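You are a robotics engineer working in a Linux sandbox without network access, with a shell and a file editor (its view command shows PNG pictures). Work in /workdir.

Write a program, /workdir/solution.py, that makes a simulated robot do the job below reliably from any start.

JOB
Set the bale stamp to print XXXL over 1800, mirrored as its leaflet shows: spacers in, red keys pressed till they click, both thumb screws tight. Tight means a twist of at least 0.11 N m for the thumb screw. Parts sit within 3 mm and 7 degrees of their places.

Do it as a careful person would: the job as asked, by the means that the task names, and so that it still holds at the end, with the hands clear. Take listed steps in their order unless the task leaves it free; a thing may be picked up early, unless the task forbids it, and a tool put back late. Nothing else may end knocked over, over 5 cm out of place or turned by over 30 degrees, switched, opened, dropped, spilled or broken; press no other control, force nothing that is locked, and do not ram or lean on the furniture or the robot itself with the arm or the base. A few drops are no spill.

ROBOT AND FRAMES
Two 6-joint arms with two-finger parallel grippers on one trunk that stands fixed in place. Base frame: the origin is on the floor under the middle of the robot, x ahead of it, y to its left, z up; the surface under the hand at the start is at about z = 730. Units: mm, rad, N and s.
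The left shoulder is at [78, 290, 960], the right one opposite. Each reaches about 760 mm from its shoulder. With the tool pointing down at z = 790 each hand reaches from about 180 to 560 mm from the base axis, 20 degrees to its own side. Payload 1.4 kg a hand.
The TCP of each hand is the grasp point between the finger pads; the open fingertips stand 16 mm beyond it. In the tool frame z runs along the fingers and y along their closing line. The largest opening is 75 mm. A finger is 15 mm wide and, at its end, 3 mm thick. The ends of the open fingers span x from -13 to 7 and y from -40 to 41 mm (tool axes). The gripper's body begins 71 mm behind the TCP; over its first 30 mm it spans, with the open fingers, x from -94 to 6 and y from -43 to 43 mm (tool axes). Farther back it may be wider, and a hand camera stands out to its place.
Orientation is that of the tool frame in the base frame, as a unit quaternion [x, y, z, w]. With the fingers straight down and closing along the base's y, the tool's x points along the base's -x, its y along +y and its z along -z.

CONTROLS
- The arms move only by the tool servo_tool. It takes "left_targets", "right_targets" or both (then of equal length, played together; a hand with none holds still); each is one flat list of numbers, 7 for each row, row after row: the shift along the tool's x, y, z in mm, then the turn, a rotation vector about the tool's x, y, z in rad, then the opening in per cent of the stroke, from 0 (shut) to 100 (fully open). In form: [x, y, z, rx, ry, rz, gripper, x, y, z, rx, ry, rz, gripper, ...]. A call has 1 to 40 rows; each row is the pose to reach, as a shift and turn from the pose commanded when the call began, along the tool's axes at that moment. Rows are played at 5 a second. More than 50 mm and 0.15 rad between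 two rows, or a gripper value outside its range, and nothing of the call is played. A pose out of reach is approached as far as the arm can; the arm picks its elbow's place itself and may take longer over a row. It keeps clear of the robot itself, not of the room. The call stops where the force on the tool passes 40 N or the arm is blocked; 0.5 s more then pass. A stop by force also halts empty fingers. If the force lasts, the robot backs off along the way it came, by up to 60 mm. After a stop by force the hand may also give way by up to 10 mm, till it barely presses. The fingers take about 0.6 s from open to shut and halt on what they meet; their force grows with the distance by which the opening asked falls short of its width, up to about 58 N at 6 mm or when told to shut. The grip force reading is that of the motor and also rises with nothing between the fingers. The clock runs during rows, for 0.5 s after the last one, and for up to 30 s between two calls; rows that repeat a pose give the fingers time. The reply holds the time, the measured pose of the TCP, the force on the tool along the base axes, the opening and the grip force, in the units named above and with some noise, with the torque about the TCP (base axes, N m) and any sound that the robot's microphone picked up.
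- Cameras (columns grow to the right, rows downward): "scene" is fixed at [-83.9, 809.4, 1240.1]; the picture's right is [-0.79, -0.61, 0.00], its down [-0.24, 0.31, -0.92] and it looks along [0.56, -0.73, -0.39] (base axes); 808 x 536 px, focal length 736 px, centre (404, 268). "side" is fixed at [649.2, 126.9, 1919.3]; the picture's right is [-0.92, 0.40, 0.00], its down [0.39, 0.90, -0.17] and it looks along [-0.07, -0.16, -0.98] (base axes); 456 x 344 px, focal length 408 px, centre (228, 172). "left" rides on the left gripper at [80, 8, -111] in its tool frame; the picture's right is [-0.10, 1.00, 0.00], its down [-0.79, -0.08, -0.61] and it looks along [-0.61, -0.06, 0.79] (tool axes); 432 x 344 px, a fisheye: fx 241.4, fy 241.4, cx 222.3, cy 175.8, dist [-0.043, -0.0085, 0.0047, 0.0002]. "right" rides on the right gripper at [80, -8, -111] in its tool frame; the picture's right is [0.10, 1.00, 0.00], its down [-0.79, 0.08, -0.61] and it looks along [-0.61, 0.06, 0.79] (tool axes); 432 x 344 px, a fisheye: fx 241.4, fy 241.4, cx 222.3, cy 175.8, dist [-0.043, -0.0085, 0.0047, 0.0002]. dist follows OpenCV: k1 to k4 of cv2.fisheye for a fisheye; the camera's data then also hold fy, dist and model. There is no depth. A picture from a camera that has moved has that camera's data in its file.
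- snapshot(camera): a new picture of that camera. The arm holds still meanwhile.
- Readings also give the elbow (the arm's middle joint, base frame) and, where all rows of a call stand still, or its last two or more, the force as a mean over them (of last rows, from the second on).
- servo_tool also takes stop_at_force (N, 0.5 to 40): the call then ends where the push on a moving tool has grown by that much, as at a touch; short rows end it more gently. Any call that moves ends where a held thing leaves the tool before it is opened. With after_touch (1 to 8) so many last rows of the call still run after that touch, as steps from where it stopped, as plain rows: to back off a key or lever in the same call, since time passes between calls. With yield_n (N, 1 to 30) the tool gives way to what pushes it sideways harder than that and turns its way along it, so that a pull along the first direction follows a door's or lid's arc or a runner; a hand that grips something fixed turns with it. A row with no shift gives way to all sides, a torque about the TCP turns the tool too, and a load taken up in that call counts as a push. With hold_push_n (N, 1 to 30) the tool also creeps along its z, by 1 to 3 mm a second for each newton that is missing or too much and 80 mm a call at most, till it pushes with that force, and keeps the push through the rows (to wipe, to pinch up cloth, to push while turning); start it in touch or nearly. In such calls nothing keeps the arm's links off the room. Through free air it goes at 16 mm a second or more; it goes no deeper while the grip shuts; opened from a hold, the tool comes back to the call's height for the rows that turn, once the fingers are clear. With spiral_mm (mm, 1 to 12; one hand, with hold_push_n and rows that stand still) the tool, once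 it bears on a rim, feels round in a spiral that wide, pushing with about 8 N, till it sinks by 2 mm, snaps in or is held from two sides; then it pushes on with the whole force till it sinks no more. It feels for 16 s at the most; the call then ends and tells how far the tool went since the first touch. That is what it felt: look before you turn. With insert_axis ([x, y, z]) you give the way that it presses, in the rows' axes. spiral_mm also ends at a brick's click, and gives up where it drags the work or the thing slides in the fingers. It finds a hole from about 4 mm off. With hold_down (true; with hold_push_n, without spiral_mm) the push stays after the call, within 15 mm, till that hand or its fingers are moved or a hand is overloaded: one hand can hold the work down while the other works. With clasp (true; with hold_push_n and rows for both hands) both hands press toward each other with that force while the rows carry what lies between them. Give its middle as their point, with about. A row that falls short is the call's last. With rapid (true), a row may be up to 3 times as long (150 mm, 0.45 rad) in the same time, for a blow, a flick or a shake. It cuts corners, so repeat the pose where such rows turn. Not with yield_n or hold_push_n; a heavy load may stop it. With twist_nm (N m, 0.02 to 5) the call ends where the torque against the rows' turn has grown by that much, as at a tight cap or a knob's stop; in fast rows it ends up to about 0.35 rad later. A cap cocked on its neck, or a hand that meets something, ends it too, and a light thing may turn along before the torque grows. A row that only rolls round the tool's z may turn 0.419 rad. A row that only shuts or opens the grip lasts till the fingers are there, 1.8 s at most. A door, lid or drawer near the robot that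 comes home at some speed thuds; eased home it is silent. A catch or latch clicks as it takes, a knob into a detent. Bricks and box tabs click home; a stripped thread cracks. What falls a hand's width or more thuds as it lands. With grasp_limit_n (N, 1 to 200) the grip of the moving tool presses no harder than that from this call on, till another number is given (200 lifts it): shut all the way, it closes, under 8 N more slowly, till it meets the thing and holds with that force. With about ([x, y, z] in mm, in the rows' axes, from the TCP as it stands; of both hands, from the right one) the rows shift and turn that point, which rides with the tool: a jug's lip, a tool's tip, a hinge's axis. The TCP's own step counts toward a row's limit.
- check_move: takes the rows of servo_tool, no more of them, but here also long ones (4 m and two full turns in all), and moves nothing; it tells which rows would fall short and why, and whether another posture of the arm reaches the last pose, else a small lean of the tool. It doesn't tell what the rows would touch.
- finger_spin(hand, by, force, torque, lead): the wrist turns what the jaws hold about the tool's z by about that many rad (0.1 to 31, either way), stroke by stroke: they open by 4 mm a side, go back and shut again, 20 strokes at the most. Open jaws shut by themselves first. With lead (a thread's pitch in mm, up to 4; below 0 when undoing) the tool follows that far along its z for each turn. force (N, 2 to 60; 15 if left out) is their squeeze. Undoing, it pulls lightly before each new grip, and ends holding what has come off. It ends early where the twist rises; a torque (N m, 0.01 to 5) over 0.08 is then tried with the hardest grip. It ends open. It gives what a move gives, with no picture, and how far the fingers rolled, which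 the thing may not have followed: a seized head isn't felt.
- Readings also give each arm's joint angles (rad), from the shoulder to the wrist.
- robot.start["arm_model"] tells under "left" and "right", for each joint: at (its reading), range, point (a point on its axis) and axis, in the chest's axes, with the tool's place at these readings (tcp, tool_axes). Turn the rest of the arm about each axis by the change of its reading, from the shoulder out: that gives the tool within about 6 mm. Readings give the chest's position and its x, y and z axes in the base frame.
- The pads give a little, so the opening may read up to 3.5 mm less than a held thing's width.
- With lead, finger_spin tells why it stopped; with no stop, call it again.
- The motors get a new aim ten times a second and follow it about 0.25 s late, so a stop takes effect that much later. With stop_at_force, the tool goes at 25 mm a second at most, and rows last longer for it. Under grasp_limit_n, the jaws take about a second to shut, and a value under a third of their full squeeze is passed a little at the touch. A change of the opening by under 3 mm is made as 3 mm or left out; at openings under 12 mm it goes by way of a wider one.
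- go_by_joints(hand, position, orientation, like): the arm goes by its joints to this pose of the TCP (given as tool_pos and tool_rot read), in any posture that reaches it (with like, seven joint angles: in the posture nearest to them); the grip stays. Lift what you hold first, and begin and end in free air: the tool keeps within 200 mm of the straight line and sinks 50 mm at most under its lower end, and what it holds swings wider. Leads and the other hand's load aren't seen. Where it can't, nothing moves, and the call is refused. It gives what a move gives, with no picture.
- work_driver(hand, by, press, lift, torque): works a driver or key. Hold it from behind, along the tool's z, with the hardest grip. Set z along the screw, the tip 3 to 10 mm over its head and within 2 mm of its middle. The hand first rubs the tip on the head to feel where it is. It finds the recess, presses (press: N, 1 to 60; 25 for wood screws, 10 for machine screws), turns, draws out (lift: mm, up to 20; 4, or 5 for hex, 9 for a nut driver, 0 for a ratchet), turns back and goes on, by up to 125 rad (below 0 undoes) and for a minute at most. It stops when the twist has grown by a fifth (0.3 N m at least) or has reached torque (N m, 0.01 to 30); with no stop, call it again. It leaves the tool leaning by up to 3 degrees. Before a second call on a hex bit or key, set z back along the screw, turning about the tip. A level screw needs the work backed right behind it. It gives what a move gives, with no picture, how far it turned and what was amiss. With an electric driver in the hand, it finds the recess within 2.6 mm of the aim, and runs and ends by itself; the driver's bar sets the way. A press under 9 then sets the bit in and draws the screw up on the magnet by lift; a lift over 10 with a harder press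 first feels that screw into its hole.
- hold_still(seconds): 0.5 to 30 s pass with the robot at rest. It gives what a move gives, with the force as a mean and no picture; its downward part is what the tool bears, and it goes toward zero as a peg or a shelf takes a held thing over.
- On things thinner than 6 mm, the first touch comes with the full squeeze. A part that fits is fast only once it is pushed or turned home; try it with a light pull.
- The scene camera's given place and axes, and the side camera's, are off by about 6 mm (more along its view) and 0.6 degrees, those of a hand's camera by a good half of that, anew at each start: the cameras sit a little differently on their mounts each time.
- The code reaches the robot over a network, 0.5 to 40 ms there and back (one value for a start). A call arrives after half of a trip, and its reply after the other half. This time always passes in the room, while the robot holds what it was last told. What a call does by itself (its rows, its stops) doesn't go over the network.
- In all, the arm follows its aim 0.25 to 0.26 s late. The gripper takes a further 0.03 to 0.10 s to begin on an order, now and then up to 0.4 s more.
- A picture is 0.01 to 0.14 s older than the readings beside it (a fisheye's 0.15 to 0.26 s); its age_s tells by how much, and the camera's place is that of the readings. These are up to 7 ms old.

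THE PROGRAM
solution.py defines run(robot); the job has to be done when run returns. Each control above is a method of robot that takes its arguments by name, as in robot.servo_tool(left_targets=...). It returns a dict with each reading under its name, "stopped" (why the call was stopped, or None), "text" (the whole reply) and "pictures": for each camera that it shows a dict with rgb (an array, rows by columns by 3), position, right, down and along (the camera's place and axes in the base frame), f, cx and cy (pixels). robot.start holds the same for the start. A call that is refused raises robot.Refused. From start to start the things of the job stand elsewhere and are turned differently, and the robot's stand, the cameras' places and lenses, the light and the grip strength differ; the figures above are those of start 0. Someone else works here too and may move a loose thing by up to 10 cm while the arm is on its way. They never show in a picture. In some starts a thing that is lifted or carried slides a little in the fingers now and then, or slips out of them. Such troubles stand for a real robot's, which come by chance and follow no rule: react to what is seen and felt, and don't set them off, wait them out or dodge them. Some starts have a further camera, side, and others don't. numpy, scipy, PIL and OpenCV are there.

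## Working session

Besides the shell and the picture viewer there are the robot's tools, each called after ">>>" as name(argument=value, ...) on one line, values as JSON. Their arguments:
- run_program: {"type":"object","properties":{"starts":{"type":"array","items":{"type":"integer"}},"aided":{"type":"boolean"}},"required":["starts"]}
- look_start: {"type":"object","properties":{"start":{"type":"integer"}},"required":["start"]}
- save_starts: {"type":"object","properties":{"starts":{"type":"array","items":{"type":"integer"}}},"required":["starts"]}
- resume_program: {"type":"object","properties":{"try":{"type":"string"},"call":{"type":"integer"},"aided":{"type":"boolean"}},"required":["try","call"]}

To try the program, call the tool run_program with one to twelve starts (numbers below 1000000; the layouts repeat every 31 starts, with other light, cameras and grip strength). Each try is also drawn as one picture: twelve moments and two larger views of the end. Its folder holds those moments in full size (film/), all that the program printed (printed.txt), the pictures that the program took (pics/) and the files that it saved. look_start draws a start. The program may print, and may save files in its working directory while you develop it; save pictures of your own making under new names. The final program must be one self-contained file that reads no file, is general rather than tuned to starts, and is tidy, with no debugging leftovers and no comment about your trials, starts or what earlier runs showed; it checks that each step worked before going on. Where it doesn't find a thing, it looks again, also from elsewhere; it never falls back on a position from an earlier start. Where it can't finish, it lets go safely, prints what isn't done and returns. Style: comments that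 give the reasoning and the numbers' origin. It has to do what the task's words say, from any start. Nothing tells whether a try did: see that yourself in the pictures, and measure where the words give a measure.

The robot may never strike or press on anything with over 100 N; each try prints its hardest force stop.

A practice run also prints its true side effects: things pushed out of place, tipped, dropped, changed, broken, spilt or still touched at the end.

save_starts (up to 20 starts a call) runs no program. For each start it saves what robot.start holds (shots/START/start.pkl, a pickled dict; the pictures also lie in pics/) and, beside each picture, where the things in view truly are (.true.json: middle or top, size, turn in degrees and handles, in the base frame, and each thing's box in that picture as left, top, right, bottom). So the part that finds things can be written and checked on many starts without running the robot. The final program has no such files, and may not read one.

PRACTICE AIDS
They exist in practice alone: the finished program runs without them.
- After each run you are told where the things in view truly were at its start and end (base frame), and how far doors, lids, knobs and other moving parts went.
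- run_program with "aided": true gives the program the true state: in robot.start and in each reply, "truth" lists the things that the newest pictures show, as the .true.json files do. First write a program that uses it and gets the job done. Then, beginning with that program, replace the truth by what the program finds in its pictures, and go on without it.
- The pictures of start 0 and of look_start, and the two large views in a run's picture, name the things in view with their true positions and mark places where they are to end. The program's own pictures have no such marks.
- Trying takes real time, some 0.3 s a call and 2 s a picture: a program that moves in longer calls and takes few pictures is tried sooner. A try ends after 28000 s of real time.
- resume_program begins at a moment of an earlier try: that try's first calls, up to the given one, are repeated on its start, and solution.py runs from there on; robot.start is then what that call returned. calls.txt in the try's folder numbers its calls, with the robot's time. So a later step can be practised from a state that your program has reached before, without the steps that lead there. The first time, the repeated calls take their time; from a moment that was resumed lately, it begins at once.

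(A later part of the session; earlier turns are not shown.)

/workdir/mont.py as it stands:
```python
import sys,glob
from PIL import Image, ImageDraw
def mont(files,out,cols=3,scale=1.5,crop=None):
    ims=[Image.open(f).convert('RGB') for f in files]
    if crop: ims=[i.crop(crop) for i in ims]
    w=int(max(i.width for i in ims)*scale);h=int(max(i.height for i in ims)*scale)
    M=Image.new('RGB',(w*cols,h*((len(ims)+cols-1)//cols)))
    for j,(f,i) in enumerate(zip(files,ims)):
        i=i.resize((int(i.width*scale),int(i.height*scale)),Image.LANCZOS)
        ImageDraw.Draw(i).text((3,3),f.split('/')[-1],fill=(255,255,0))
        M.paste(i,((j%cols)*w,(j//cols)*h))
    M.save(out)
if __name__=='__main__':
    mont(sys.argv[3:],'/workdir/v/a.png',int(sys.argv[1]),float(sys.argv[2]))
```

View /workdir/v/a.png

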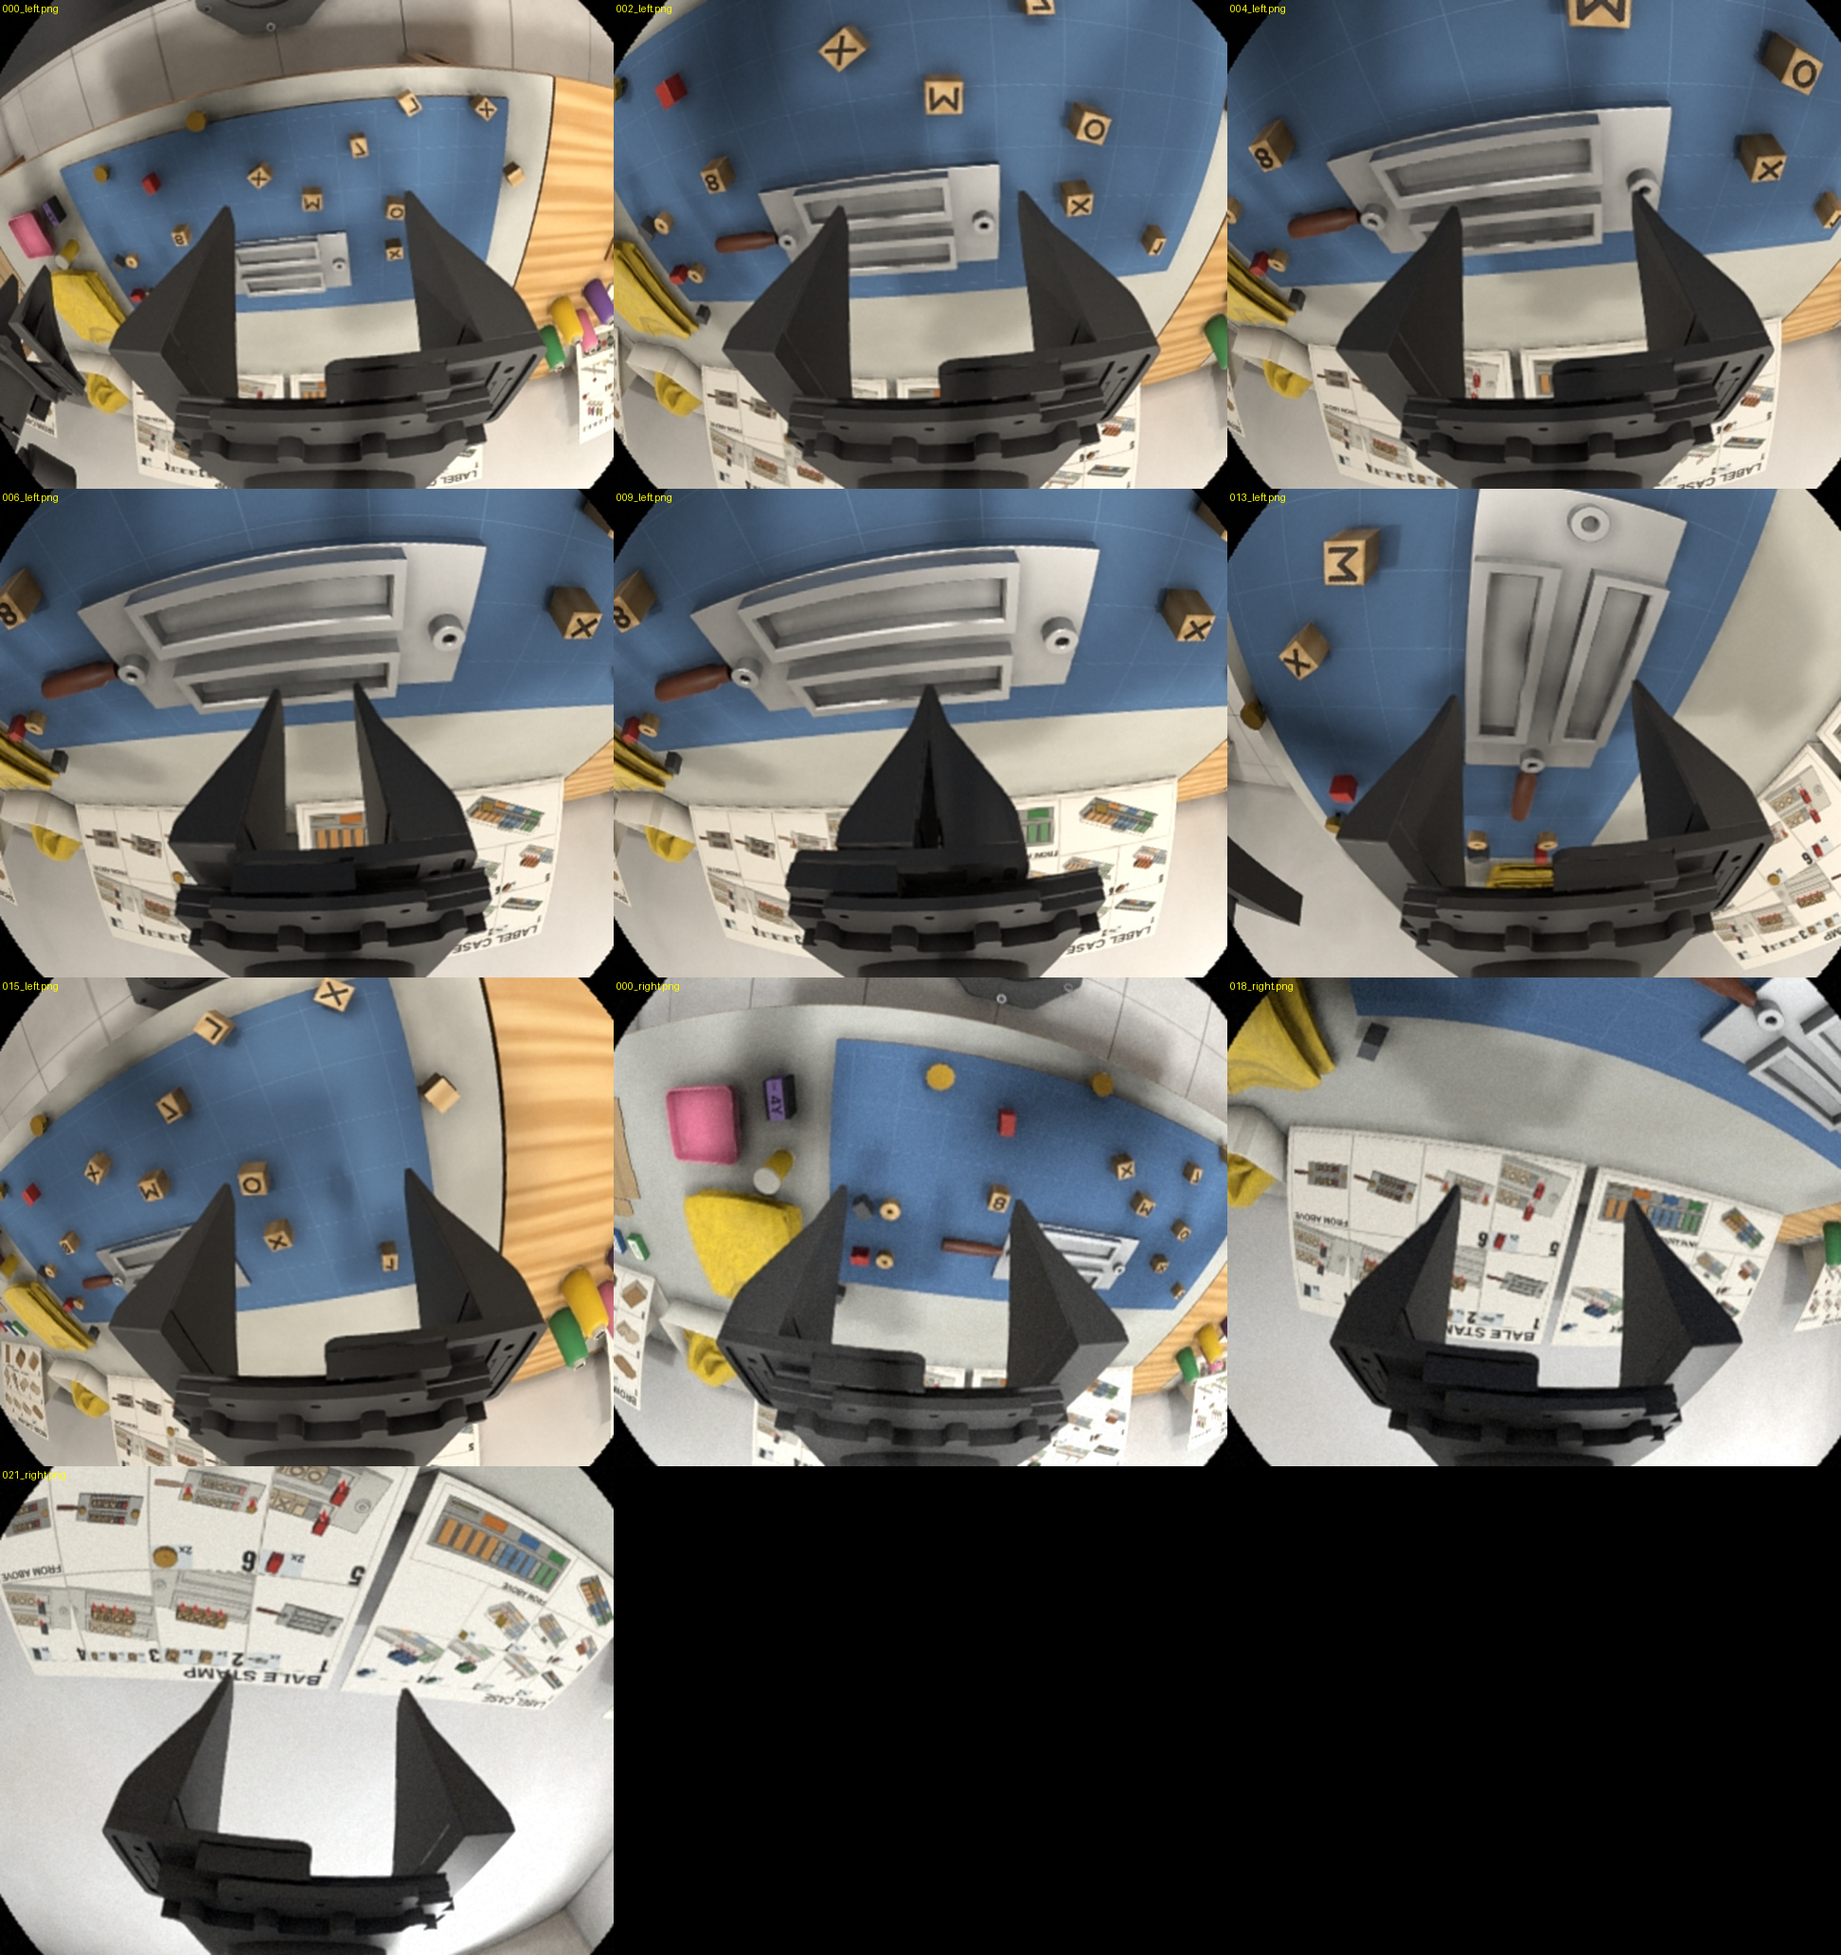

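```bash
cd /workdir; grep -E "^(left_tool|left_grip|time)" runs/004_start0/printed.txt; cat runs/004_start0/pics/00[469]_left.json | tr '}' '\n' | cut -c1-150; grep -o '"age_s.*' runs/004_start0/pics/00[469]_left.json
mkdir -p src; cat > kin0.py <<'E'
import pickle, numpy as np
from scipy.spatial.transform import Rotation as Rot
np.set_printoptions(precision=2,suppress=True,linewidth=200)
for s in (0,5,6):
  d=pickle.load(open(f'shots/{s}/start.pkl','rb'))
  print(s,d['chest position'],d['chest axes'])
  for h in ('left','right'):
    m=d['arm_model'][h]
    q=np.array([0,0,0,0,0,np.pi/2,0])
    R=np.eye(3);t=np.zeros(3);pts=[];ax=[]
    for i in range(7):
        p=np.array(m['point'][i]);a=np.array(m['axis'][i])
        pts.append(R@p+t);ax.append(R@a)
        Ri=Rot.from_rotvec(a*(q[i]-m['at'][i])).as_matrix()
        t=t+R@(p-Ri@p);R=R@Ri
    if s==0: print(np.c_[pts,ax])
    print(R@m['tcp']+t,(R@np.array(m['tool_axes']).T).ravel())
for s in range(39):
  d=pickle.load(open(f'shots/{s}/start.pkl','rb'))
  P=d['pictures']
  print(s,list(P),P['scene']['position'],P['scene']['f'],P['left']['f'],P['left']['cx'],P['right']['f'],P['right']['cy'],d['left_tool_pos'],d['right_tool_pos'],d['chest position'][2]) if s%4==0 or s==6 else None
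E
python3 kin0.py
```

```text
time_s: 1.2
left_tool_pos: [474.5, 100.1, 851.8]
left_tool_rot: [-0.006, 0.997, -0.001, 0.076]
left_gripper_width: 75.1
time_s: 3.4
left_tool_pos: [539.3, 69.4, 801.5]
left_tool_rot: [-0.002, 0.977, -0.004, 0.213]
left_gripper_width: 30.5
{"position": [413.5, 79.9, 871.1], "right": [0.0925, 0.995, 0.0362], "down": [0.494, -0.0775, 0.866], "along": [0.8645, -0.0622, -0.4988], "f": 241.4,
{"position": [419.7, 77.6, 868.2], "right": [0.0871, 0.9956, 0.0329], "down": [0.4623, -0.0696, 0.884], "along": [0.8824, -0.0618, -0.4664], "f": 241.
{"position": [418.7, 77.8, 867.8], "right": [0.0877, 0.9956, 0.0335], "down": [0.4639, -0.0706, 0.8831], "along": [0.8816, -0.0618, -0.4681], "f": 241
runs/004_start0/pics/004_left.json:"age_s": 0.214}
runs/004_start0/pics/006_left.json:"age_s": 0.237}
runs/004_start0/pics/009_left.json:"age_s": 0.222}
0 [0.1, 0.0, 960.0] [[1.0, 0.0, 0.0], [0.0, 1.0, 0.0], [0.0, 0.0, 1.0]]
[[ 60.   300.   -40.9    0.     0.    -1.  ]
 [ 80.05 299.97   0.     0.     1.     0.  ]
 [ 80.05 299.97   0.     0.     0.     0.  ]
 [ 80.03 299.98 264.     0.     1.     0.  ]
 [ 20.06 300.01 508.95   0.     1.    -0.  ]
 [-19.44 300.01 582.9   -1.     0.    -0.  ]
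 [ 20.07 299.98 618.26  -0.     0.    -1.  ]]
[ 64.07 299.95 749.26] [ 1.  0.  0. -0.  1. -0. -0.  0.  1.]
[[  60.   -300.    -40.9     0.      0.      1.  ]
 [  79.98 -299.92    0.      0.      1.      0.  ]
 [  79.98 -299.92    0.      0.      0.      0.  ]
 [  79.94 -300.01  263.99    0.      1.     -0.  ]
 [  19.93 -300.    509.07    0.      1.     -0.  ]
 [ -19.58 -299.97  583.04    1.     -0.     -0.  ]
 [  19.94 -299.98  618.37    0.     -0.      1.  ]]
[  63.99 -300.05  749.39] [ 1. -0.  0.  0.  1. -0. -0.  0.  1.]
5 [0.0, -0.1, 959.8] [[1.0, 0.0, 0.0], [0.0, 1.0, 0.0], [0.0, 0.0, 1.0]]
[ 63.98 299.98 749.33] [ 1.  0.  0. -0.  1.  0. -0. -0.  1.]
[  64.04 -299.98  749.37] [ 1. -0. -0.  0.  1. -0. -0.  0.  1.]
6 [-0.1, 0.1, 960.1] [[1.0, -0.0002, 0.0], [0.0002, 1.0, 0.0], [0.0, 0.0, 1.0]]
[ 63.93 300.02 749.24] [ 1. -0. -0.  0.  1. -0.  0.  0.  1.]
[  64.08 -300.04  749.25] [ 1.  0.  0. -0.  1. -0. -0.  0.  1.]
0 ['scene', 'right', 'left', 'side'] [ -83.9  809.4 1240.1] 736.3 241.4 222.3 241.4 175.8 [302.6, 146.0, 1007.8] [358.1, -166.4, 957.6] 960.0
4 ['scene', 'right', 'left', 'side'] [ 187.6 -923.3 1258.9] 661.3 241.4 222.3 241.4 175.8 [320.7, 233.7, 999.7] [268.6, -59.9, 957.2] 959.8
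6 ['scene', 'right', 'left', 'side'] [ 532.6  967.5 1166.6] 736.3 241.4 222.3 241.4 175.8 [266.7, 451.2, 1007.7] [307.7, -130.0, 957.7] 960.1
8 ['scene', 'right', 'left', 'side'] [ 157.8  912.7 1064.1] 736.3 241.4 222.3 241.4 175.8 [261.3, 454.4, 985.6] [255.2, -462.6, 995.5] 960.0
12 ['scene', 'right', 'left', 'side'] [ -75.2  885.1 1239.5] 736.3 241.4 222.3 241.4 175.8 [307.2, 251.3, 1005.4] [326.0, -77.0, 957.9] 959.8
16 ['scene', 'right', 'left', 'side'] [ -18.2  777.6 1142.6] 736.3 241.4 222.3 241.4 175.8 [316.9, 106.7, 958.3] [353.9, -175.4, 957.7] 959.9
20 ['scene', 'right', 'left', 'side'] [ 384.8 -874.5 1567.2] 736.3 241.4 222.3 241.4 175.8 [286.2, 424.8, 956.7] [348.3, -186.7, 957.7] 959.9
24 ['scene', 'right', 'left', 'side'] [ 213.5 1000.1 1177.1] 736.3 241.4 222.3 241.4 175.8 [326.5, 226.2, 957.3] [320.9, -96.7, 957.8] 959.9
28 ['scene', 'right', 'left', 'side'] [  73.7  797.7 1237.4] 736.3 241.4 222.3 241.4 175.8 [292.7, 160.5, 1019.9] [312.9, -120.9, 957.6] 960.2
32 ['scene', 'right', 'left', 'side'] [ -19.7 -942.9 1170. ] 736.3 241.4 222.3 241.4 175.8 [285.3, 418.0, 955.5] [337.7, -205.1, 957.8] 959.9
36 ['scene', 'right', 'left', 'side'] [  69.5 1004.8 1085.5] 736.3 241.4 222.3 241.4 175.8 [322.4, 360.1, 957.4] [272.9, 5.2, 958.7] 960.0
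```

```bash
cd /workdir; cat > src/x_base.py <<'E'
import pickle, time
import numpy as np
from scipy.spatial.transform import Rotation as Rot
np.set_printoptions(precision=2,suppress=True,linewidth=200)
SIDE={'left':-1,'right':1}
def rx(a): c,s=np.cos(a),np.sin(a); return np.array([[1,0,0],[0,c,-s],[0,s,c]])
def ry(a): c,s=np.cos(a),np.sin(a); return np.array([[c,0,s],[0,1,0],[-s,0,c]])
def rz(a): c,s=np.cos(a),np.sin(a); return np.array([[c,-s,0],[s,c,0],[0,0,1]])
def pose(p,R):
    T=np.eye(4);T[:3,:3]=R;T[:3,3]=p;return T
inv=np.linalg.inv
def fk(hand,q):
    s=SIDE[hand]
    A=rz(s*q[0]); p=np.array([60,-300.*s,960])+A@[20,0,0]
    A=A@ry(q[1]); p=p+A@[0,0,264]
    A=A@ry(q[2]); p=p+A@[-60,0,245]
    A=A@ry(q[3]); p=p+A@[0,0,74]
    A=A@rx(s*(q[4]-np.pi/2))@rz(s*q[5])
    return pose(p+A@[44,0,166.3],A)
def ik(hand,T):
    s=SIDE[hand];R=T[:3,:3]
    w=T[:3,3]-R@[44,0,166.3]-[60,-300.*s,960]
    phi=np.arctan2(w[1],w[0]); M=rz(-phi)@R
    b=np.arctan2(M[0,2],M[2,2])%(2*np.pi); M=ry(-b)@M
    c=np.arctan2(-M[1,2],M[2,2]); M=rx(-c)@M
    d=np.arctan2(M[1,0],M[0,0])
    r=np.hypot(w[0],w[1])-20-74*np.sin(b); z=w[2]-74*np.cos(b)
    D=np.hypot(r,z);L=np.hypot(60,245)
    k=(D*D-264**2-L*L)/(2*264*L)
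    if abs(k)>1: return None
    e=np.arccos(k); q2=np.arctan2(r,z)-np.arctan2(L*np.sin(e),264+L*np.cos(e)); q4=e+np.arctan2(60,245)
    return np.array([s*phi,q2,q4,b-q2-q4,np.pi/2+s*c,s*d])
R0=np.diag([-1.,1,-1])
def down(yaw=0,pitch=0,roll=0):
    return rz(np.radians(yaw))@rx(np.radians(roll))@ry(-np.radians(pitch))@R0
LOG=[]
class Arm:
    def __init__(s,robot,hand):
        s.robot=robot;s.hand=hand;s.take(robot.start);s.cmd=s.T.copy();s.grip=s.width/.75
    def take(s,r):
        h=s.hand;s.r=r
        s.T=pose(r[h+'_tool_pos'],Rot.from_quat(r[h+'_tool_rot']).as_matrix())
        s.q=np.delete(r[h+'_joint angles'],2);s.F=np.array(r[h+'_contact_force']);s.M=np.array(r[h+'_ft_torque']);s.width=r[h+'_gripper_width'];s.ff=r[h+'_finger_force']
    def show(s,tag):
        r=s.r
        extra={k:v for k,v in r.items() if not k.startswith(('left_','right_','chest')) and k not in('text','truth','pictures','time_s') and v is not None}
        print(tag,s.hand[0],r['time_s'],'cmd',s.cmd[:3,3],'err',s.T[:3,3]-s.cmd[:3,3],np.degrees(Rot.from_matrix(s.T[:3,:3]@s.cmd[:3,:3].T).as_rotvec()).round(1),'F',s.F,'M',s.M,'w',s.width,s.ff,extra or '')
    def jump(s,T,settle=True):
        s.take(s.robot.go_by_joints(hand=s.hand,position=T[:3,3].tolist(),orientation=Rot.from_matrix(T[:3,:3]).as_quat().tolist()));s.cmd=T.copy()
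        if settle: s.move(T,hold=1)
    def rows(s,T,grip,step,turn,hold):
        D=inv(s.cmd)@T;v=Rot.from_matrix(D[:3,:3]).as_rotvec()
        n=int(max(1,np.ceil(np.linalg.norm(D[:3,3])/step),np.ceil(np.linalg.norm(v)/turn)))
        rows=[]
        for k in list(range(1,n+1))+[n]*hold: rows+=[*(D[:3,3]*k/n),*(v*k/n),grip]
        return [float(x) for x in rows]
    def move(s,T=None,width=None,step=30,turn=.12,hold=0,tag='mv',**kw):
        if T is None:T=s.cmd
        if width is not None:s.grip=width/.75
        s.grip=min(s.grip,100)
        s.take(s.robot.servo_tool(**{s.hand+'_targets':s.rows(T,s.grip,step,turn,hold)},**kw));s.cmd=T.copy();s.show(tag)
        return s.r
    def by(s,d,**kw):
        T=s.cmd.copy();T[:3,3]+=d;return s.move(T,**kw)
    def snap(s,cam=None):
        cam=cam or s.hand
        r=s.robot.snapshot(camera=cam);s.truth=r.get('truth')
        LOG.append(dict(cam=cam,pic=r['pictures'][cam],T=s.T,cmd=s.cmd,q=s.q,width=s.width,truth=s.truth,F=s.F))
        return r['pictures'][cam]
def run(robot):
    try: main(robot)
    finally: pickle.dump(LOG,open('log.pkl','wb'))
E
cat > src/x2.py <<'E'
def main(robot):
    L=Arm(robot,'left');R=Arm(robot,'right')
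    R.jump(pose([280,-330,930],down()))
    for p,y,t in [([430,80,900],0,0),([470,80,850],0,-10),([470,50,800],0,0),([450,50,790],0,20),([450,50,790],-45,0),([445,50,790],-90,0),([445,50,790],-90,-20),([445,110,790],-90,-20),([445,100,800],-130,0),([445,100,850],-30,0),([445,100,800],60,-10),([445,80,790],0,10)]:
        T=pose(p,down(y,t));print(ik('left',T))
        try: L.jump(T)
        except robot.Refused as e: print(e);continue
        print(L.q,fk('left',L.q)[:3,3]-L.T[:3,3]);L.snap()
    for d in [(1,0,0)]*3+[(-1,0,0)]*4+[(0,1,0)]*3+[(0,-1,0)]*4+[(0,0,1)]*3+[(0,0,-1)]*4:
        L.by(d,hold=1);L.snap()
    for w in (60,40,30,22,14,0):
        L.move(width=w,hold=2);L.snap()
    # is the holder fixed?
    L.move(pose([445,125,790],down(0,10)));L.snap()
    L.move(pose([445,175,790],down(0,10)))
    L.move(pose([445,175,750],down(0,10)),stop_at_force=5);L.snap()
    L.move(hold=2)
    L.by((0,0,3),hold=2);L.snap()
    for k in range(8):
        L.by((0,-5,0),hold=1)
    L.snap();print([t for t in L.truth if 'holder' in t['name']])
    L.by((0,40,0));L.by((0,0,100))
    L.jump(pose([280,330,930],down()))
    for p,y,t in [([690,-160,900],0,75),([690,-60,900],10,75),([650,-160,850],0,60),([650,-60,850],10,60)]:
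        R.jump(pose(p,down(y,t)));R.snap()
    R.snap('scene')
E
cat src/x_base.py src/x2.py > solution.py
```

```text
(no output)
```

>>> look_start(start=4)

```text
time_s: 0.0
left_tool_pos: [320.7, 233.7, 999.7]
left_tool_rot: [0.004, 1.0, 0.003, 0.004]
left_contact_force: [-0.5, -0.3, -0.8]
left_ft_torque: [-0.02, 0.02, 0.03]
left_gripper_width: 75.1
left_finger_force: 0.1
left_joint angles: [0.22, 0.148, 0.0, 1.588, 1.4, 1.578, 0.213]
left_elbow: [116.8, 287.2, 1221.1]
right_tool_pos: [268.6, -59.9, 957.2]
right_tool_rot: [-0.006, 1.0, 0.0, 0.005]
right_contact_force: [0.4, 0.8, 0.1]
right_ft_torque: [0.01, 0.02, -0.02]
right_gripper_width: 75.1
right_finger_force: 0.1
right_joint angles: [0.764, 0.288, 0.0, 1.581, 1.264, 1.578, 0.752]
right_elbow: [129.0, -234.0, 1213.3]
chest position: [0.2, -0.0, 959.8]
chest axes: [[1.0, 0.0004, 0.0], [-0.0004, 1.0, 0.0], [0.0, 0.0, 1.0]]
pictures: runs/005_start4/pics/000_scene.png, runs/005_start4/pics/000_right.png, runs/005_start4/pics/000_left.png, runs/005_start4/pics/000_side.png
```

View /workdir/runs/005_start4/pics/000_scene.png

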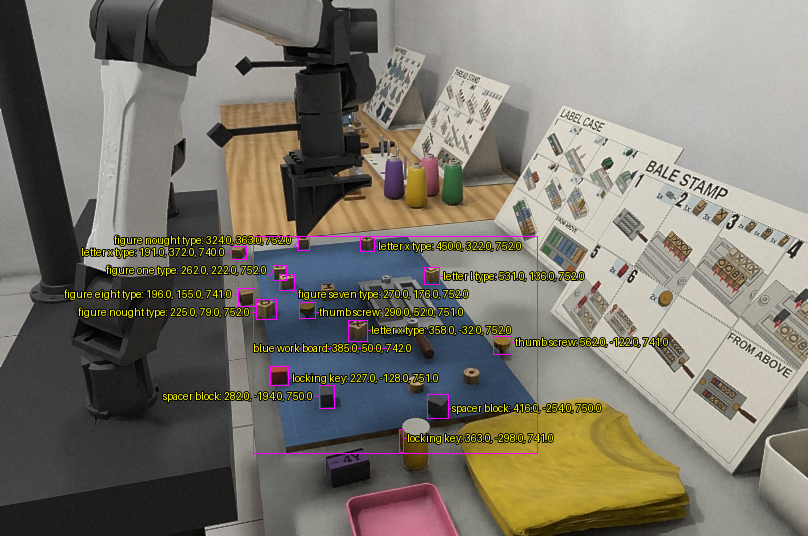

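```bash
cd /workdir; python3 - <<'E'
s=open('src/x2.py').read()
s=s[:s.index("    L.jump(pose([280,330,930]")]
open('src/x2.py','w').write(s)
from PIL import Image
M=Image.new('RGB',(1900,1000))
M.paste(Image.open('shots/4/pics/000_scene.png').crop((570,160,808,410)).resize((950,1000),Image.LANCZOS),(0,0))
M.paste(Image.open('shots/20/pics/000_scene.png'),(950,0))
M.save('v/b.png')
E
cat src/x_base.py src/x2.py > solution.py
```

```text
(no output)
```

>>> run_program(starts=[4], aided=true)

```text
start 4: the program ran to its end; ended at 67 s after 107 calls; force stops 0; side effects: none; picture: runs/006_start4/film.png
truly, at the start (base frame, mm): letter x type middle [450.0, 322.0, 752.0], turned -51.0 degrees; letter x type middle [191.0, 372.0, 740.0], turned -17.0 degrees; letter x type middle [358.0, -32.0, 752.0], turned 132.0 degrees; letter l type middle [531.0, 136.0, 752.0], turned -66.0 degrees; spacer block middle [416.0, -254.0, 750.0], turned -139.0 degrees; figure one type middle [262.0, 222.0, 752.0], turned 86.0 degrees; figure eight type middle [196.0, 155.0, 741.0], turned -79.0 degrees; figure nought type middle [225.0, 79.0, 752.0], turned -138.0 degrees; figure nought type middle [324.0, 363.0, 752.0], turned 86.0 degrees; spacer block middle [282.0, -194.0, 750.0], turned 177.0 degrees; locking key middle [227.0, -128.0, 751.0], turned 82.0 degrees; locking key middle [363.0, -298.0, 741.0], turned -179.0 degrees; thumb screw middle [562.0, -122.0, 741.0], turned 8.0 degrees; thumb screw middle [290.0, 52.0, 751.0], turned -148.0 degrees; figure seven type middle [270.0, 176.0, 752.0], turned -85.0 degrees; blue work board middle [385.0, 50.0, 742.0], turned -90.0 degrees
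truly, at the end (base frame, mm): letter x type middle [450.0, 322.0, 752.0], turned -51.0 degrees; letter x type middle [191.0, 372.0, 740.0], turned -17.0 degrees; letter x type middle [358.0, -32.0, 752.0], turned 132.0 degrees; letter l type middle [531.0, 136.0, 752.0], turned -66.0 degrees; spacer block middle [416.0, -254.0, 750.0], turned -139.0 degrees; figure one type middle [262.0, 222.0, 752.0], turned 86.0 degrees; figure eight type middle [196.0, 155.0, 741.0], turned -79.0 degrees; figure nought type middle [225.0, 79.0, 752.0], turned -138.0 degrees; figure nought type middle [324.0, 363.0, 752.0], turned 86.0 degrees; spacer block middle [282.0, -194.0, 750.0], turned 177.0 degrees; locking key middle [227.0, -128.0, 751.0], turned 82.0 degrees; locking key middle [363.0, -298.0, 741.0], turned -179.0 degrees; thumb screw middle [562.0, -122.0, 741.0], turned 8.0 degrees; thumb screw middle [290.0, 52.0, 751.0], turned -148.0 degrees; letter m type middle [335.0, 114.0, 752.0], turned -95.0 degrees; stamp type holder middle [445.0, 10.0, 749.0], turned -90.0 degrees
e on the tool changed by as much as was asked; the commanded pose now lies on the row's line, as far along as the tool got"}
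mv l 56.3 cmd [445. 175. 750.] err [0.4 1.6 6.7] [0.4 0.1 0.4] F [ 0.2 -0.3  0.8] M [ 0.06 -0.01 -0.01] w 0.0 44.9 {"left joints allow a turn about the tool's z of": [2.443, -1.745]}
mv l 57.4 cmd [445. 175. 753.] err [0.4 1.2 4.5] [0.3 0.  0.3] F [-0.7  0.2 -0.9] M [-0.03 -0.01  0.01] w 0.0 45.1 {"left joints allow a turn about the tool's z of": [2.443, -1.745]}
mv l 58.4 cmd [445. 170. 753.] err [1.  1.7 5.7] [ 0.2 -0.1 -0.1] F [-1.3  0.  -0.7] M [0.   0.   0.01] w 0.0 45.2 {"left joints allow a turn about the tool's z of": [2.443, -1.745]}
mv l 59.3 cmd [445. 165. 753.] err [1.5 1.4 6.7] [ 0.1 -0.3 -0.2] F [-1.7  0.   0.7] M [-0.01 -0.04 -0.03] w 0.0 45.7 {"left joints allow a turn about the tool's z of": [2.443, -1.745]}
mv l 60.2 cmd [445. 160. 753.] err [2.  1.  7.1] [ 0.  -0.4 -0.3] F [-1.9  1.3  0.6] M [ 0.01 -0.02  0.02] w 0.0 45.4 {"left joints allow a turn about the tool's z of": [2.443, -1.745]}
mv l 61.1 cmd [445. 155. 753.] err [1.2 0.7 7.9] [-0.1 -0.3 -0.4] F [-1.4  1.2 -0.2] M [-0.03  0.01 -0.03] w 0.0 45.1 {"left joints allow a turn about the tool's z of": [2.443, -1.745]}
mv l 62.0 cmd [445. 150. 753.] err [0.9 0.3 6.8] [-0.2 -0.3 -0.2] F [-1.   0.5  0.1] M [ 0.04 -0.06  0.  ] w 0.0 45.4 {"left joints allow a turn about the tool's z of": [2.443, -1.745]}
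mv l 63.0 cmd [445. 145. 753.] err [0.9 3.5 6.9] [ 0.6 -0.2 -0.4] F [-0.8  2.   0.5] M [-0.02  0.    0.04] w 0.0 45.1 {"left joints allow a turn about the tool's z of": [2.443, -1.745]}
mv l 63.9 cmd [445. 140. 753.] err [0.5 7.9 6.9] [ 1.7 -0.4 -0.5] F [-1.5  4.   0.5] M [ 0.   -0.03  0.  ] w 0.0 45.1 {"left joints allow a turn about the tool's z of": [2.443, -1.745]}
mv l 64.8 cmd [445. 135. 753.] err [ 0.7 11.2  6.8] [ 2.7 -0.3 -0.6] F [-1.6  5.1  1.4] M [ 0.01 -0.07 -0.02] w 0.0 45.1 {"left joints allow a turn about the tool's z of": [2.443, -1.571]}
[{'name': 'stamp type holder', 'centre': [445.0, 10.0, 749.0], 'size': [278.0, 100.0, 18.0], 'yaw': -90.0, 'tilt': 0, 'foot_top_z': [740.0, 758.0]}]
mv l 65.8 cmd [445. 175. 753.] err [-2.5  1.2  4.4] [0.7 0.6 0.9] F [ 0.9 -0.6 -0.4] M [-0.01  0.03  0.08] w 0.0 45.3 {"left joints allow a turn about the tool's z of": [2.443, -1.745]}
mv l 67.1 cmd [445. 175. 853.] err [4.8 0.4 3.1] [ 0.1 -1.1  0.6] F [ 0.5  0.  -0.8] M [ 0.03 -0.05  0.03] w 0.0 45.6 {"left joints allow a turn about the tool's z of": [2.443, -1.745]}
```

View /workdir/v/b.png

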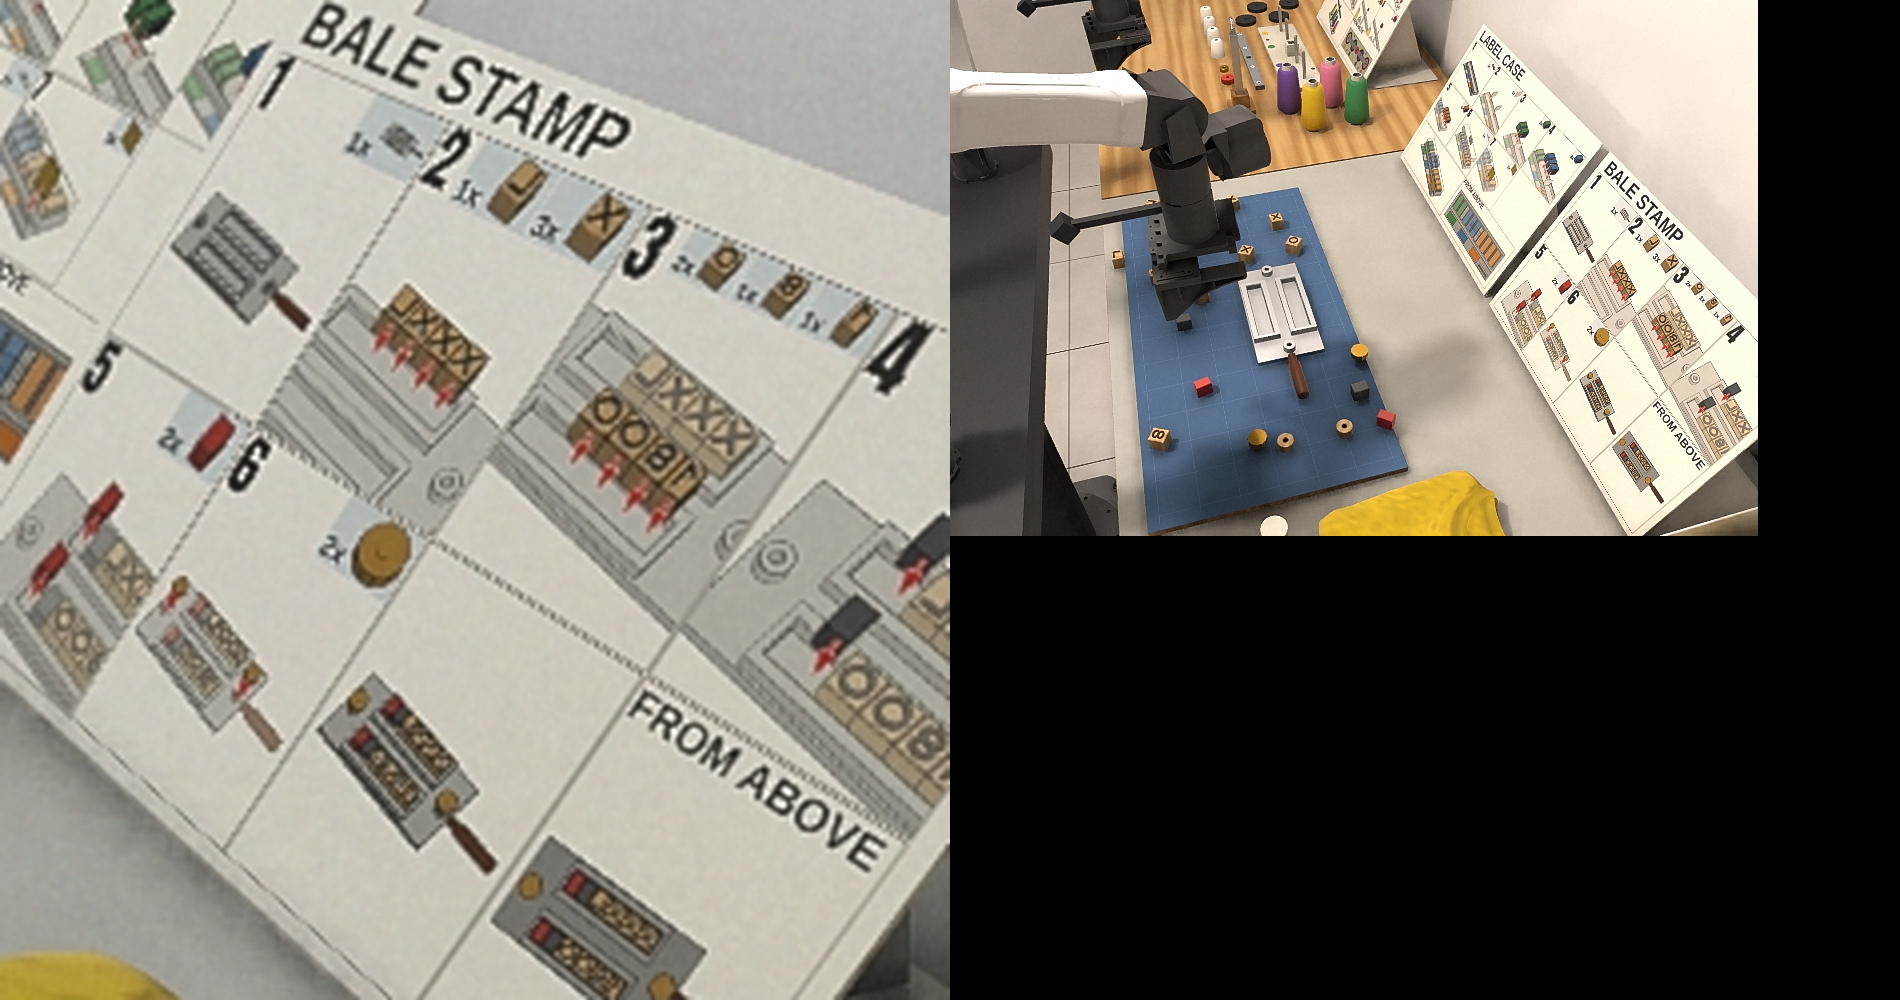

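```bash
cd /workdir; sed -e 's/{"left joints allow[^]]*\]}//' runs/006_start4/printed.txt | cut -c1-420 | sed -e 's/  */ /g' -e 's/ M \[[^]]*\]//' | head -72; ls runs/006_start4; python3 mont.py 4 1.1 $(ls runs/006_start4/pics/*_left.png | sed -n 2,13p)
```

```text
mv r 2.2 cmd [ 280. -330. 930.] err [-0.8 -0.6 0.2] [-0.2 0.3 -0.6] F [1.2 0. 0.1] w 75.1 0.1 {"right joints allow a turn about the tool's z of": [2.269, -2.094]}
[0.49 0.84 0.95 1.35 1.57 0.49]
mv l 4.3 cmd [430. 80. 900.] err [0.6 0.3 1.5] [-0.1 -0.3 -0.5] F [-2.2 1.4 -0.5] w 75.1 0.0 
[0.49 0.83 0.96 1.34 1.57 0.48] [ 0.15 -0.18 -0.06]
None
it found no way there; nothing moved
[0.5 1.2 0.66 1.27 1.57 0.5 ]
mv l 6.3 cmd [470. 50. 800.] err [-0.5 1.3 1.6] [ 0.1 0. -0.5] F [-2.9 1.3 0.6] w 75.1 0.0 
[0.5 1.2 0.67 1.27 1.57 0.5 ] [-0. -0.09 0.34]
[0.59 0.78 1.51 0.56 1.76 0.56]
mv l 8.5 cmd [450. 50. 790.] err [-3. 0.3 -2.8] [ 0.2 0.8 -0.7] F [ 2.1 -1. -0.2] w 75.1 0.0 
[0.59 0.78 1.51 0.56 1.75 0.55] [-0.13 -0.17 0.12]
[ 0.59 1.12 0.86 1.16 1.57 -0.2 ]
mv l 10.6 cmd [450. 50. 790.] err [1.7 0.2 1.4] [ 0.2 -0.8 0.6] F [-2.5 2. -0.2] w 75.1 0.2 
[ 0.59 1.11 0.88 1.14 1.58 -0.18] [-0.03 0.45 -0.05]
[ 0.65 1. 1.1 1.04 1.57 -0.92]
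mv l 12.6 cmd [445. 50. 790.] err [0.5 0.8 0.1] [ 0.2 -0.1 0.5] F [-1.7 -0.2 0.1] w 75.1 0.0 
[ 0.65 1.01 1.09 1.05 1.58 -0.91] [ 0.34 0.07 -0.02]
None
it found no way there; nothing moved
[ 0.64 1.11 1.01 1.24 1.85 -0.9 ]
mv l 14.3 cmd [445. 110. 790.] err [ 0.7 -2.7 0.7] [-0.7 0.3 -0.3] F [-2.2 1.2 0.7] w 75.1 0.1 
[ 0.64 1.11 1. 1.25 1.84 -0.91] [-0.03 0.5 -0.23]
[ 0.58 0.75 1.52 0.87 1.57 -1.69]
mv l 16.4 cmd [445. 100. 800.] err [-0.9 2.3 -1.8] [0.6 0.4 0.3] F [ 1.5 -0.9 -0.3] w 75.1 0.0 
[ 0.58 0.76 1.51 0.88 1.58 -1.69] [ 0.14 -0.24 0.56]
[ 0.48 0.91 1.04 1.2 1.57 -0.04]
mv l 18.6 cmd [445. 100. 850.] err [1.1 1.4 1.2] [ 0.1 -0.3 -0.4] F [-2. 1.7 0.2] w 75.1 0.0 
[ 0.48 0.9 1.04 1.2 1.57 -0.05] [-0.01 -0.35 0.25]
[0.32 0.84 1.4 0.93 1.4 1.36]
mv l 20.8 cmd [445. 100. 800.] err [-1.1 2.6 -2.8] [ 0.7 0.3 -0.3] F [-0.6 0.5 -1.1] w 75.1 0.1 
[0.31 0.85 1.4 0.94 1.41 1.35] [ 0.07 -0.18 0.35]
[0.5 0.83 1.4 0.75 1.65 0.5 ]
mv l 22.8 cmd [445. 80. 790.] err [-2.9 -1.1 -2.4] [-0.3 0.8 0.6] F [ 2. -0.5 -0.5] w 75.1 0.0 
[0.5 0.84 1.41 0.76 1.64 0.51] [-0.23 0.01 -0.19]
mv l 23.7 cmd [446. 80. 790.] err [-3.6 -0.8 -2.2] [-0.3 0.8 0.6] F [ 0.5 -2. -0.6] w 75.1 0.0 
mv l 24.7 cmd [447. 80. 790.] err [-2.5 -1.4 -1.3] [-0.5 0.5 0.3] F [-1.6 0.7 0.1] w 75.1 0.0 
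mv l 25.6 cmd [448. 80. 790.] err [ 0.3 -2.6 1.1] [-0.7 0. 0.3] F [-0.3 0.6 0.3] w 75.1 0.1 
mv l 26.6 cmd [447. 80. 790.] err [ 0.3 -2.8 0.8] [-0.7 0.1 0.3] F [ 0.5 -0.6 0. ] w 75.1 0.0 
mv l 27.5 cmd [446. 80. 790.] err [-0.1 -1.7 -0.5] [-0.5 0.2 0.3] F [ 1.4 -0.1 -1.2] w 75.1 0.0 
mv l 28.5 cmd [445. 80. 790.] err [-1.6 -1. -1.5] [-0.4 0.6 0.2] F [ 1.6 -0.8 -1.4] w 75.1 0.0 
mv l 29.4 cmd [444. 80. 790.] err [-2.3 -0.9 -1.5] [-0.2 0.8 0.2] F [ 1.4 -0.3 -0.3] w 75.1 0.1 
mv l 30.4 cmd [444. 81. 790.] err [-2.1 -1. -1.9] [-0.2 0.8 0.2] F [ 1.9 -0.9 -0.8] w 75.1 0.0 
mv l 31.3 cmd [444. 82. 790.] err [-2.6 -0.9 -2.1] [-0.1 0.9 0.3] F [ 2.4 -1.9 -1.1] w 75.1 0.2 
mv l 32.3 cmd [444. 83. 790.] err [-2.5 -1.8 -2. ] [-0.1 0.9 0.3] F [ 1.8 -1.4 -1. ] w 75.1 0.2 
mv l 33.2 cmd [444. 82. 790.] err [-2.7 -1.2 -2.1] [-0.1 0.9 0.3] F [ 0.7 0. -1.1] w 75.1 0.1 
mv l 34.2 cmd [444. 81. 790.] err [-2.9 -0.5 -1.9] [-0.1 0.9 0.3] F [ 0. -0.2 -0.3] w 75.1 0.0 
mv l 35.1 cmd [444. 80. 790.] err [-3.1 -0.4 -1.7] [-0.2 0.8 0.1] F [-0.3 -0.2 0.2] w 75.1 0.1 
mv l 36.1 cmd [444. 79. 790.] err [-3. 0.6 -1.6] [-0.2 0.8 0.1] F [-0.8 0.8 -0.8] w 75.1 0.1 
mv l 37.0 cmd [444. 79. 791.] err [-2.5 -0.1 -2.3] [-0.4 0.7 0.1] F [ 0.1 0.6 -0.2] w 75.1 0.0 
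mv l 38.0 cmd [444. 79. 792.] err [-1. -1.4 -1.6] [-0.5 0.4 -0. ] F [ 1.3 -0.7 -0.8] w 75.1 0.0 
mv l 38.9 cmd [444. 79. 793.] err [ 0. -1.7 -1.8] [-0.5 0.2 -0. ] F [ 2.2 -1.1 -0.7] w 75.1 0.0 
mv l 39.8 cmd [444. 79. 792.] err [ 0. -1.7 -0.8] [-0.5 0.2 -0. ] F [ 1.3 -0.8 -0.8] w 75.1 0.1 
mv l 40.8 cmd [444. 79. 791.] err [ 0.1 -1.4 -0.1] [-0.5 0.2 0.1] F [ 0. -0.2 -0.3] w 75.1 0.0 
mv l 41.7 cmd [444. 79. 790.] err [-1.6 -0.5 -0.7] [-0.3 0.6 -0. ] F [ 1.5 -0.6 -0.6] w 75.1 0.1 
mv l 42.7 cmd [444. 79. 789.] err [-2. -0.7 0.1] [-0.2 0.6 0.1] F [ 1.5 0. -0.2] w 75.1 0.0 
mv l 44.0 cmd [444. 79. 789.] err [-2. -0.8 0. ] [-0.2 0.6 0.1] F [1. 0. 0.3] w 60.0 0.0 
mv l 45.4 cmd [444. 79. 789.] err [-1.7 -0.2 0. ] [-0.2 0.5 0.1] F [ 0.6 -1. -1.5] w 40.0 0.1 
mv l 46.7 cmd [444. 79. 789.] err [-1.8 -0.4 -0.1] [-0.2 0.5 0.1] F [0.6 0. 1.1] w 29.9 0.0 
mv l 48.1 cmd [444. 79. 789.] err [-1.8 -0.4 -0.1] [-0.1 0.5 -0. ] F [ 0.9 1. -0.5] w 22.0 0.1 
mv l 49.4 cmd [444. 79. 789.] err [-1. 0. -0.1] [-0.2 0.5 0.2] F [ 0.8 -0.4 -0.4] w 13.9 0.0 
mv l 50.8 cmd [444. 79. 789.] err [-2.1 -0.5 -0.6] [-0.1 0.4 -0. ] F [ 1.6 -0.4 -0.6] w 0.0 45.3 
mv l 51.7 cmd [445. 125. 790.] err [-3.2 2.4 -2.1] [0.6 0.8 0.7] F [2.9 0.5 0.1] w 0.0 45.6 
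mv l 52.7 cmd [445. 175. 790.] err [-2.7 1.3 -1.2] [0.7 0.7 0.9] F [ 1.7 -0.4 -1.3] w 0.0 45.2 
mv l 55.1 cmd [445. 175. 750.] err [0.3 1.3 6.6] [0.4 0.1 0.3] F [-1.3 -0.1 0.1] w 0.0 45.5 {'stopped': "stopped in row 2 (left hand): the force on the tool changed by as much as was asked; the commanded pose now lies on the row's line, as far along as the tool got", "left joints allow a turn about the tool's z of": [2.443, -1.745], 'stopped in row 2 (left hand)': "the force on the tool changed
mv l 56.3 cmd [445. 175. 750.] err [0.4 1.6 6.7] [0.4 0.1 0.4] F [ 0.2 -0.3 0.8] w 0.0 44.9 
mv l 57.4 cmd [445. 175. 753.] err [0.4 1.2 4.5] [0.3 0. 0.3] F [-0.7 0.2 -0.9] w 0.0 45.1 
mv l 58.4 cmd [445. 170. 753.] err [1. 1.7 5.7] [ 0.2 -0.1 -0.1] F [-1.3 0. -0.7] w 0.0 45.2 
mv l 59.3 cmd [445. 165. 753.] err [1.5 1.4 6.7] [ 0.1 -0.3 -0.2] F [-1.7 0. 0.7] w 0.0 45.7 
mv l 60.2 cmd [445. 160. 753.] err [2. 1. 7.1] [ 0. -0.4 -0.3] F [-1.9 1.3 0.6] w 0.0 45.4 
mv l 61.1 cmd [445. 155. 753.] err [1.2 0.7 7.9] [-0.1 -0.3 -0.4] F [-1.4 1.2 -0.2] w 0.0 45.1 
mv l 62.0 cmd [445. 150. 753.] err [0.9 0.3 6.8] [-0.2 -0.3 -0.2] F [-1. 0.5 0.1] w 0.0 45.4 
calls.txt
film
film.png
log.pkl
pics
printed.txt
solution.py
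```

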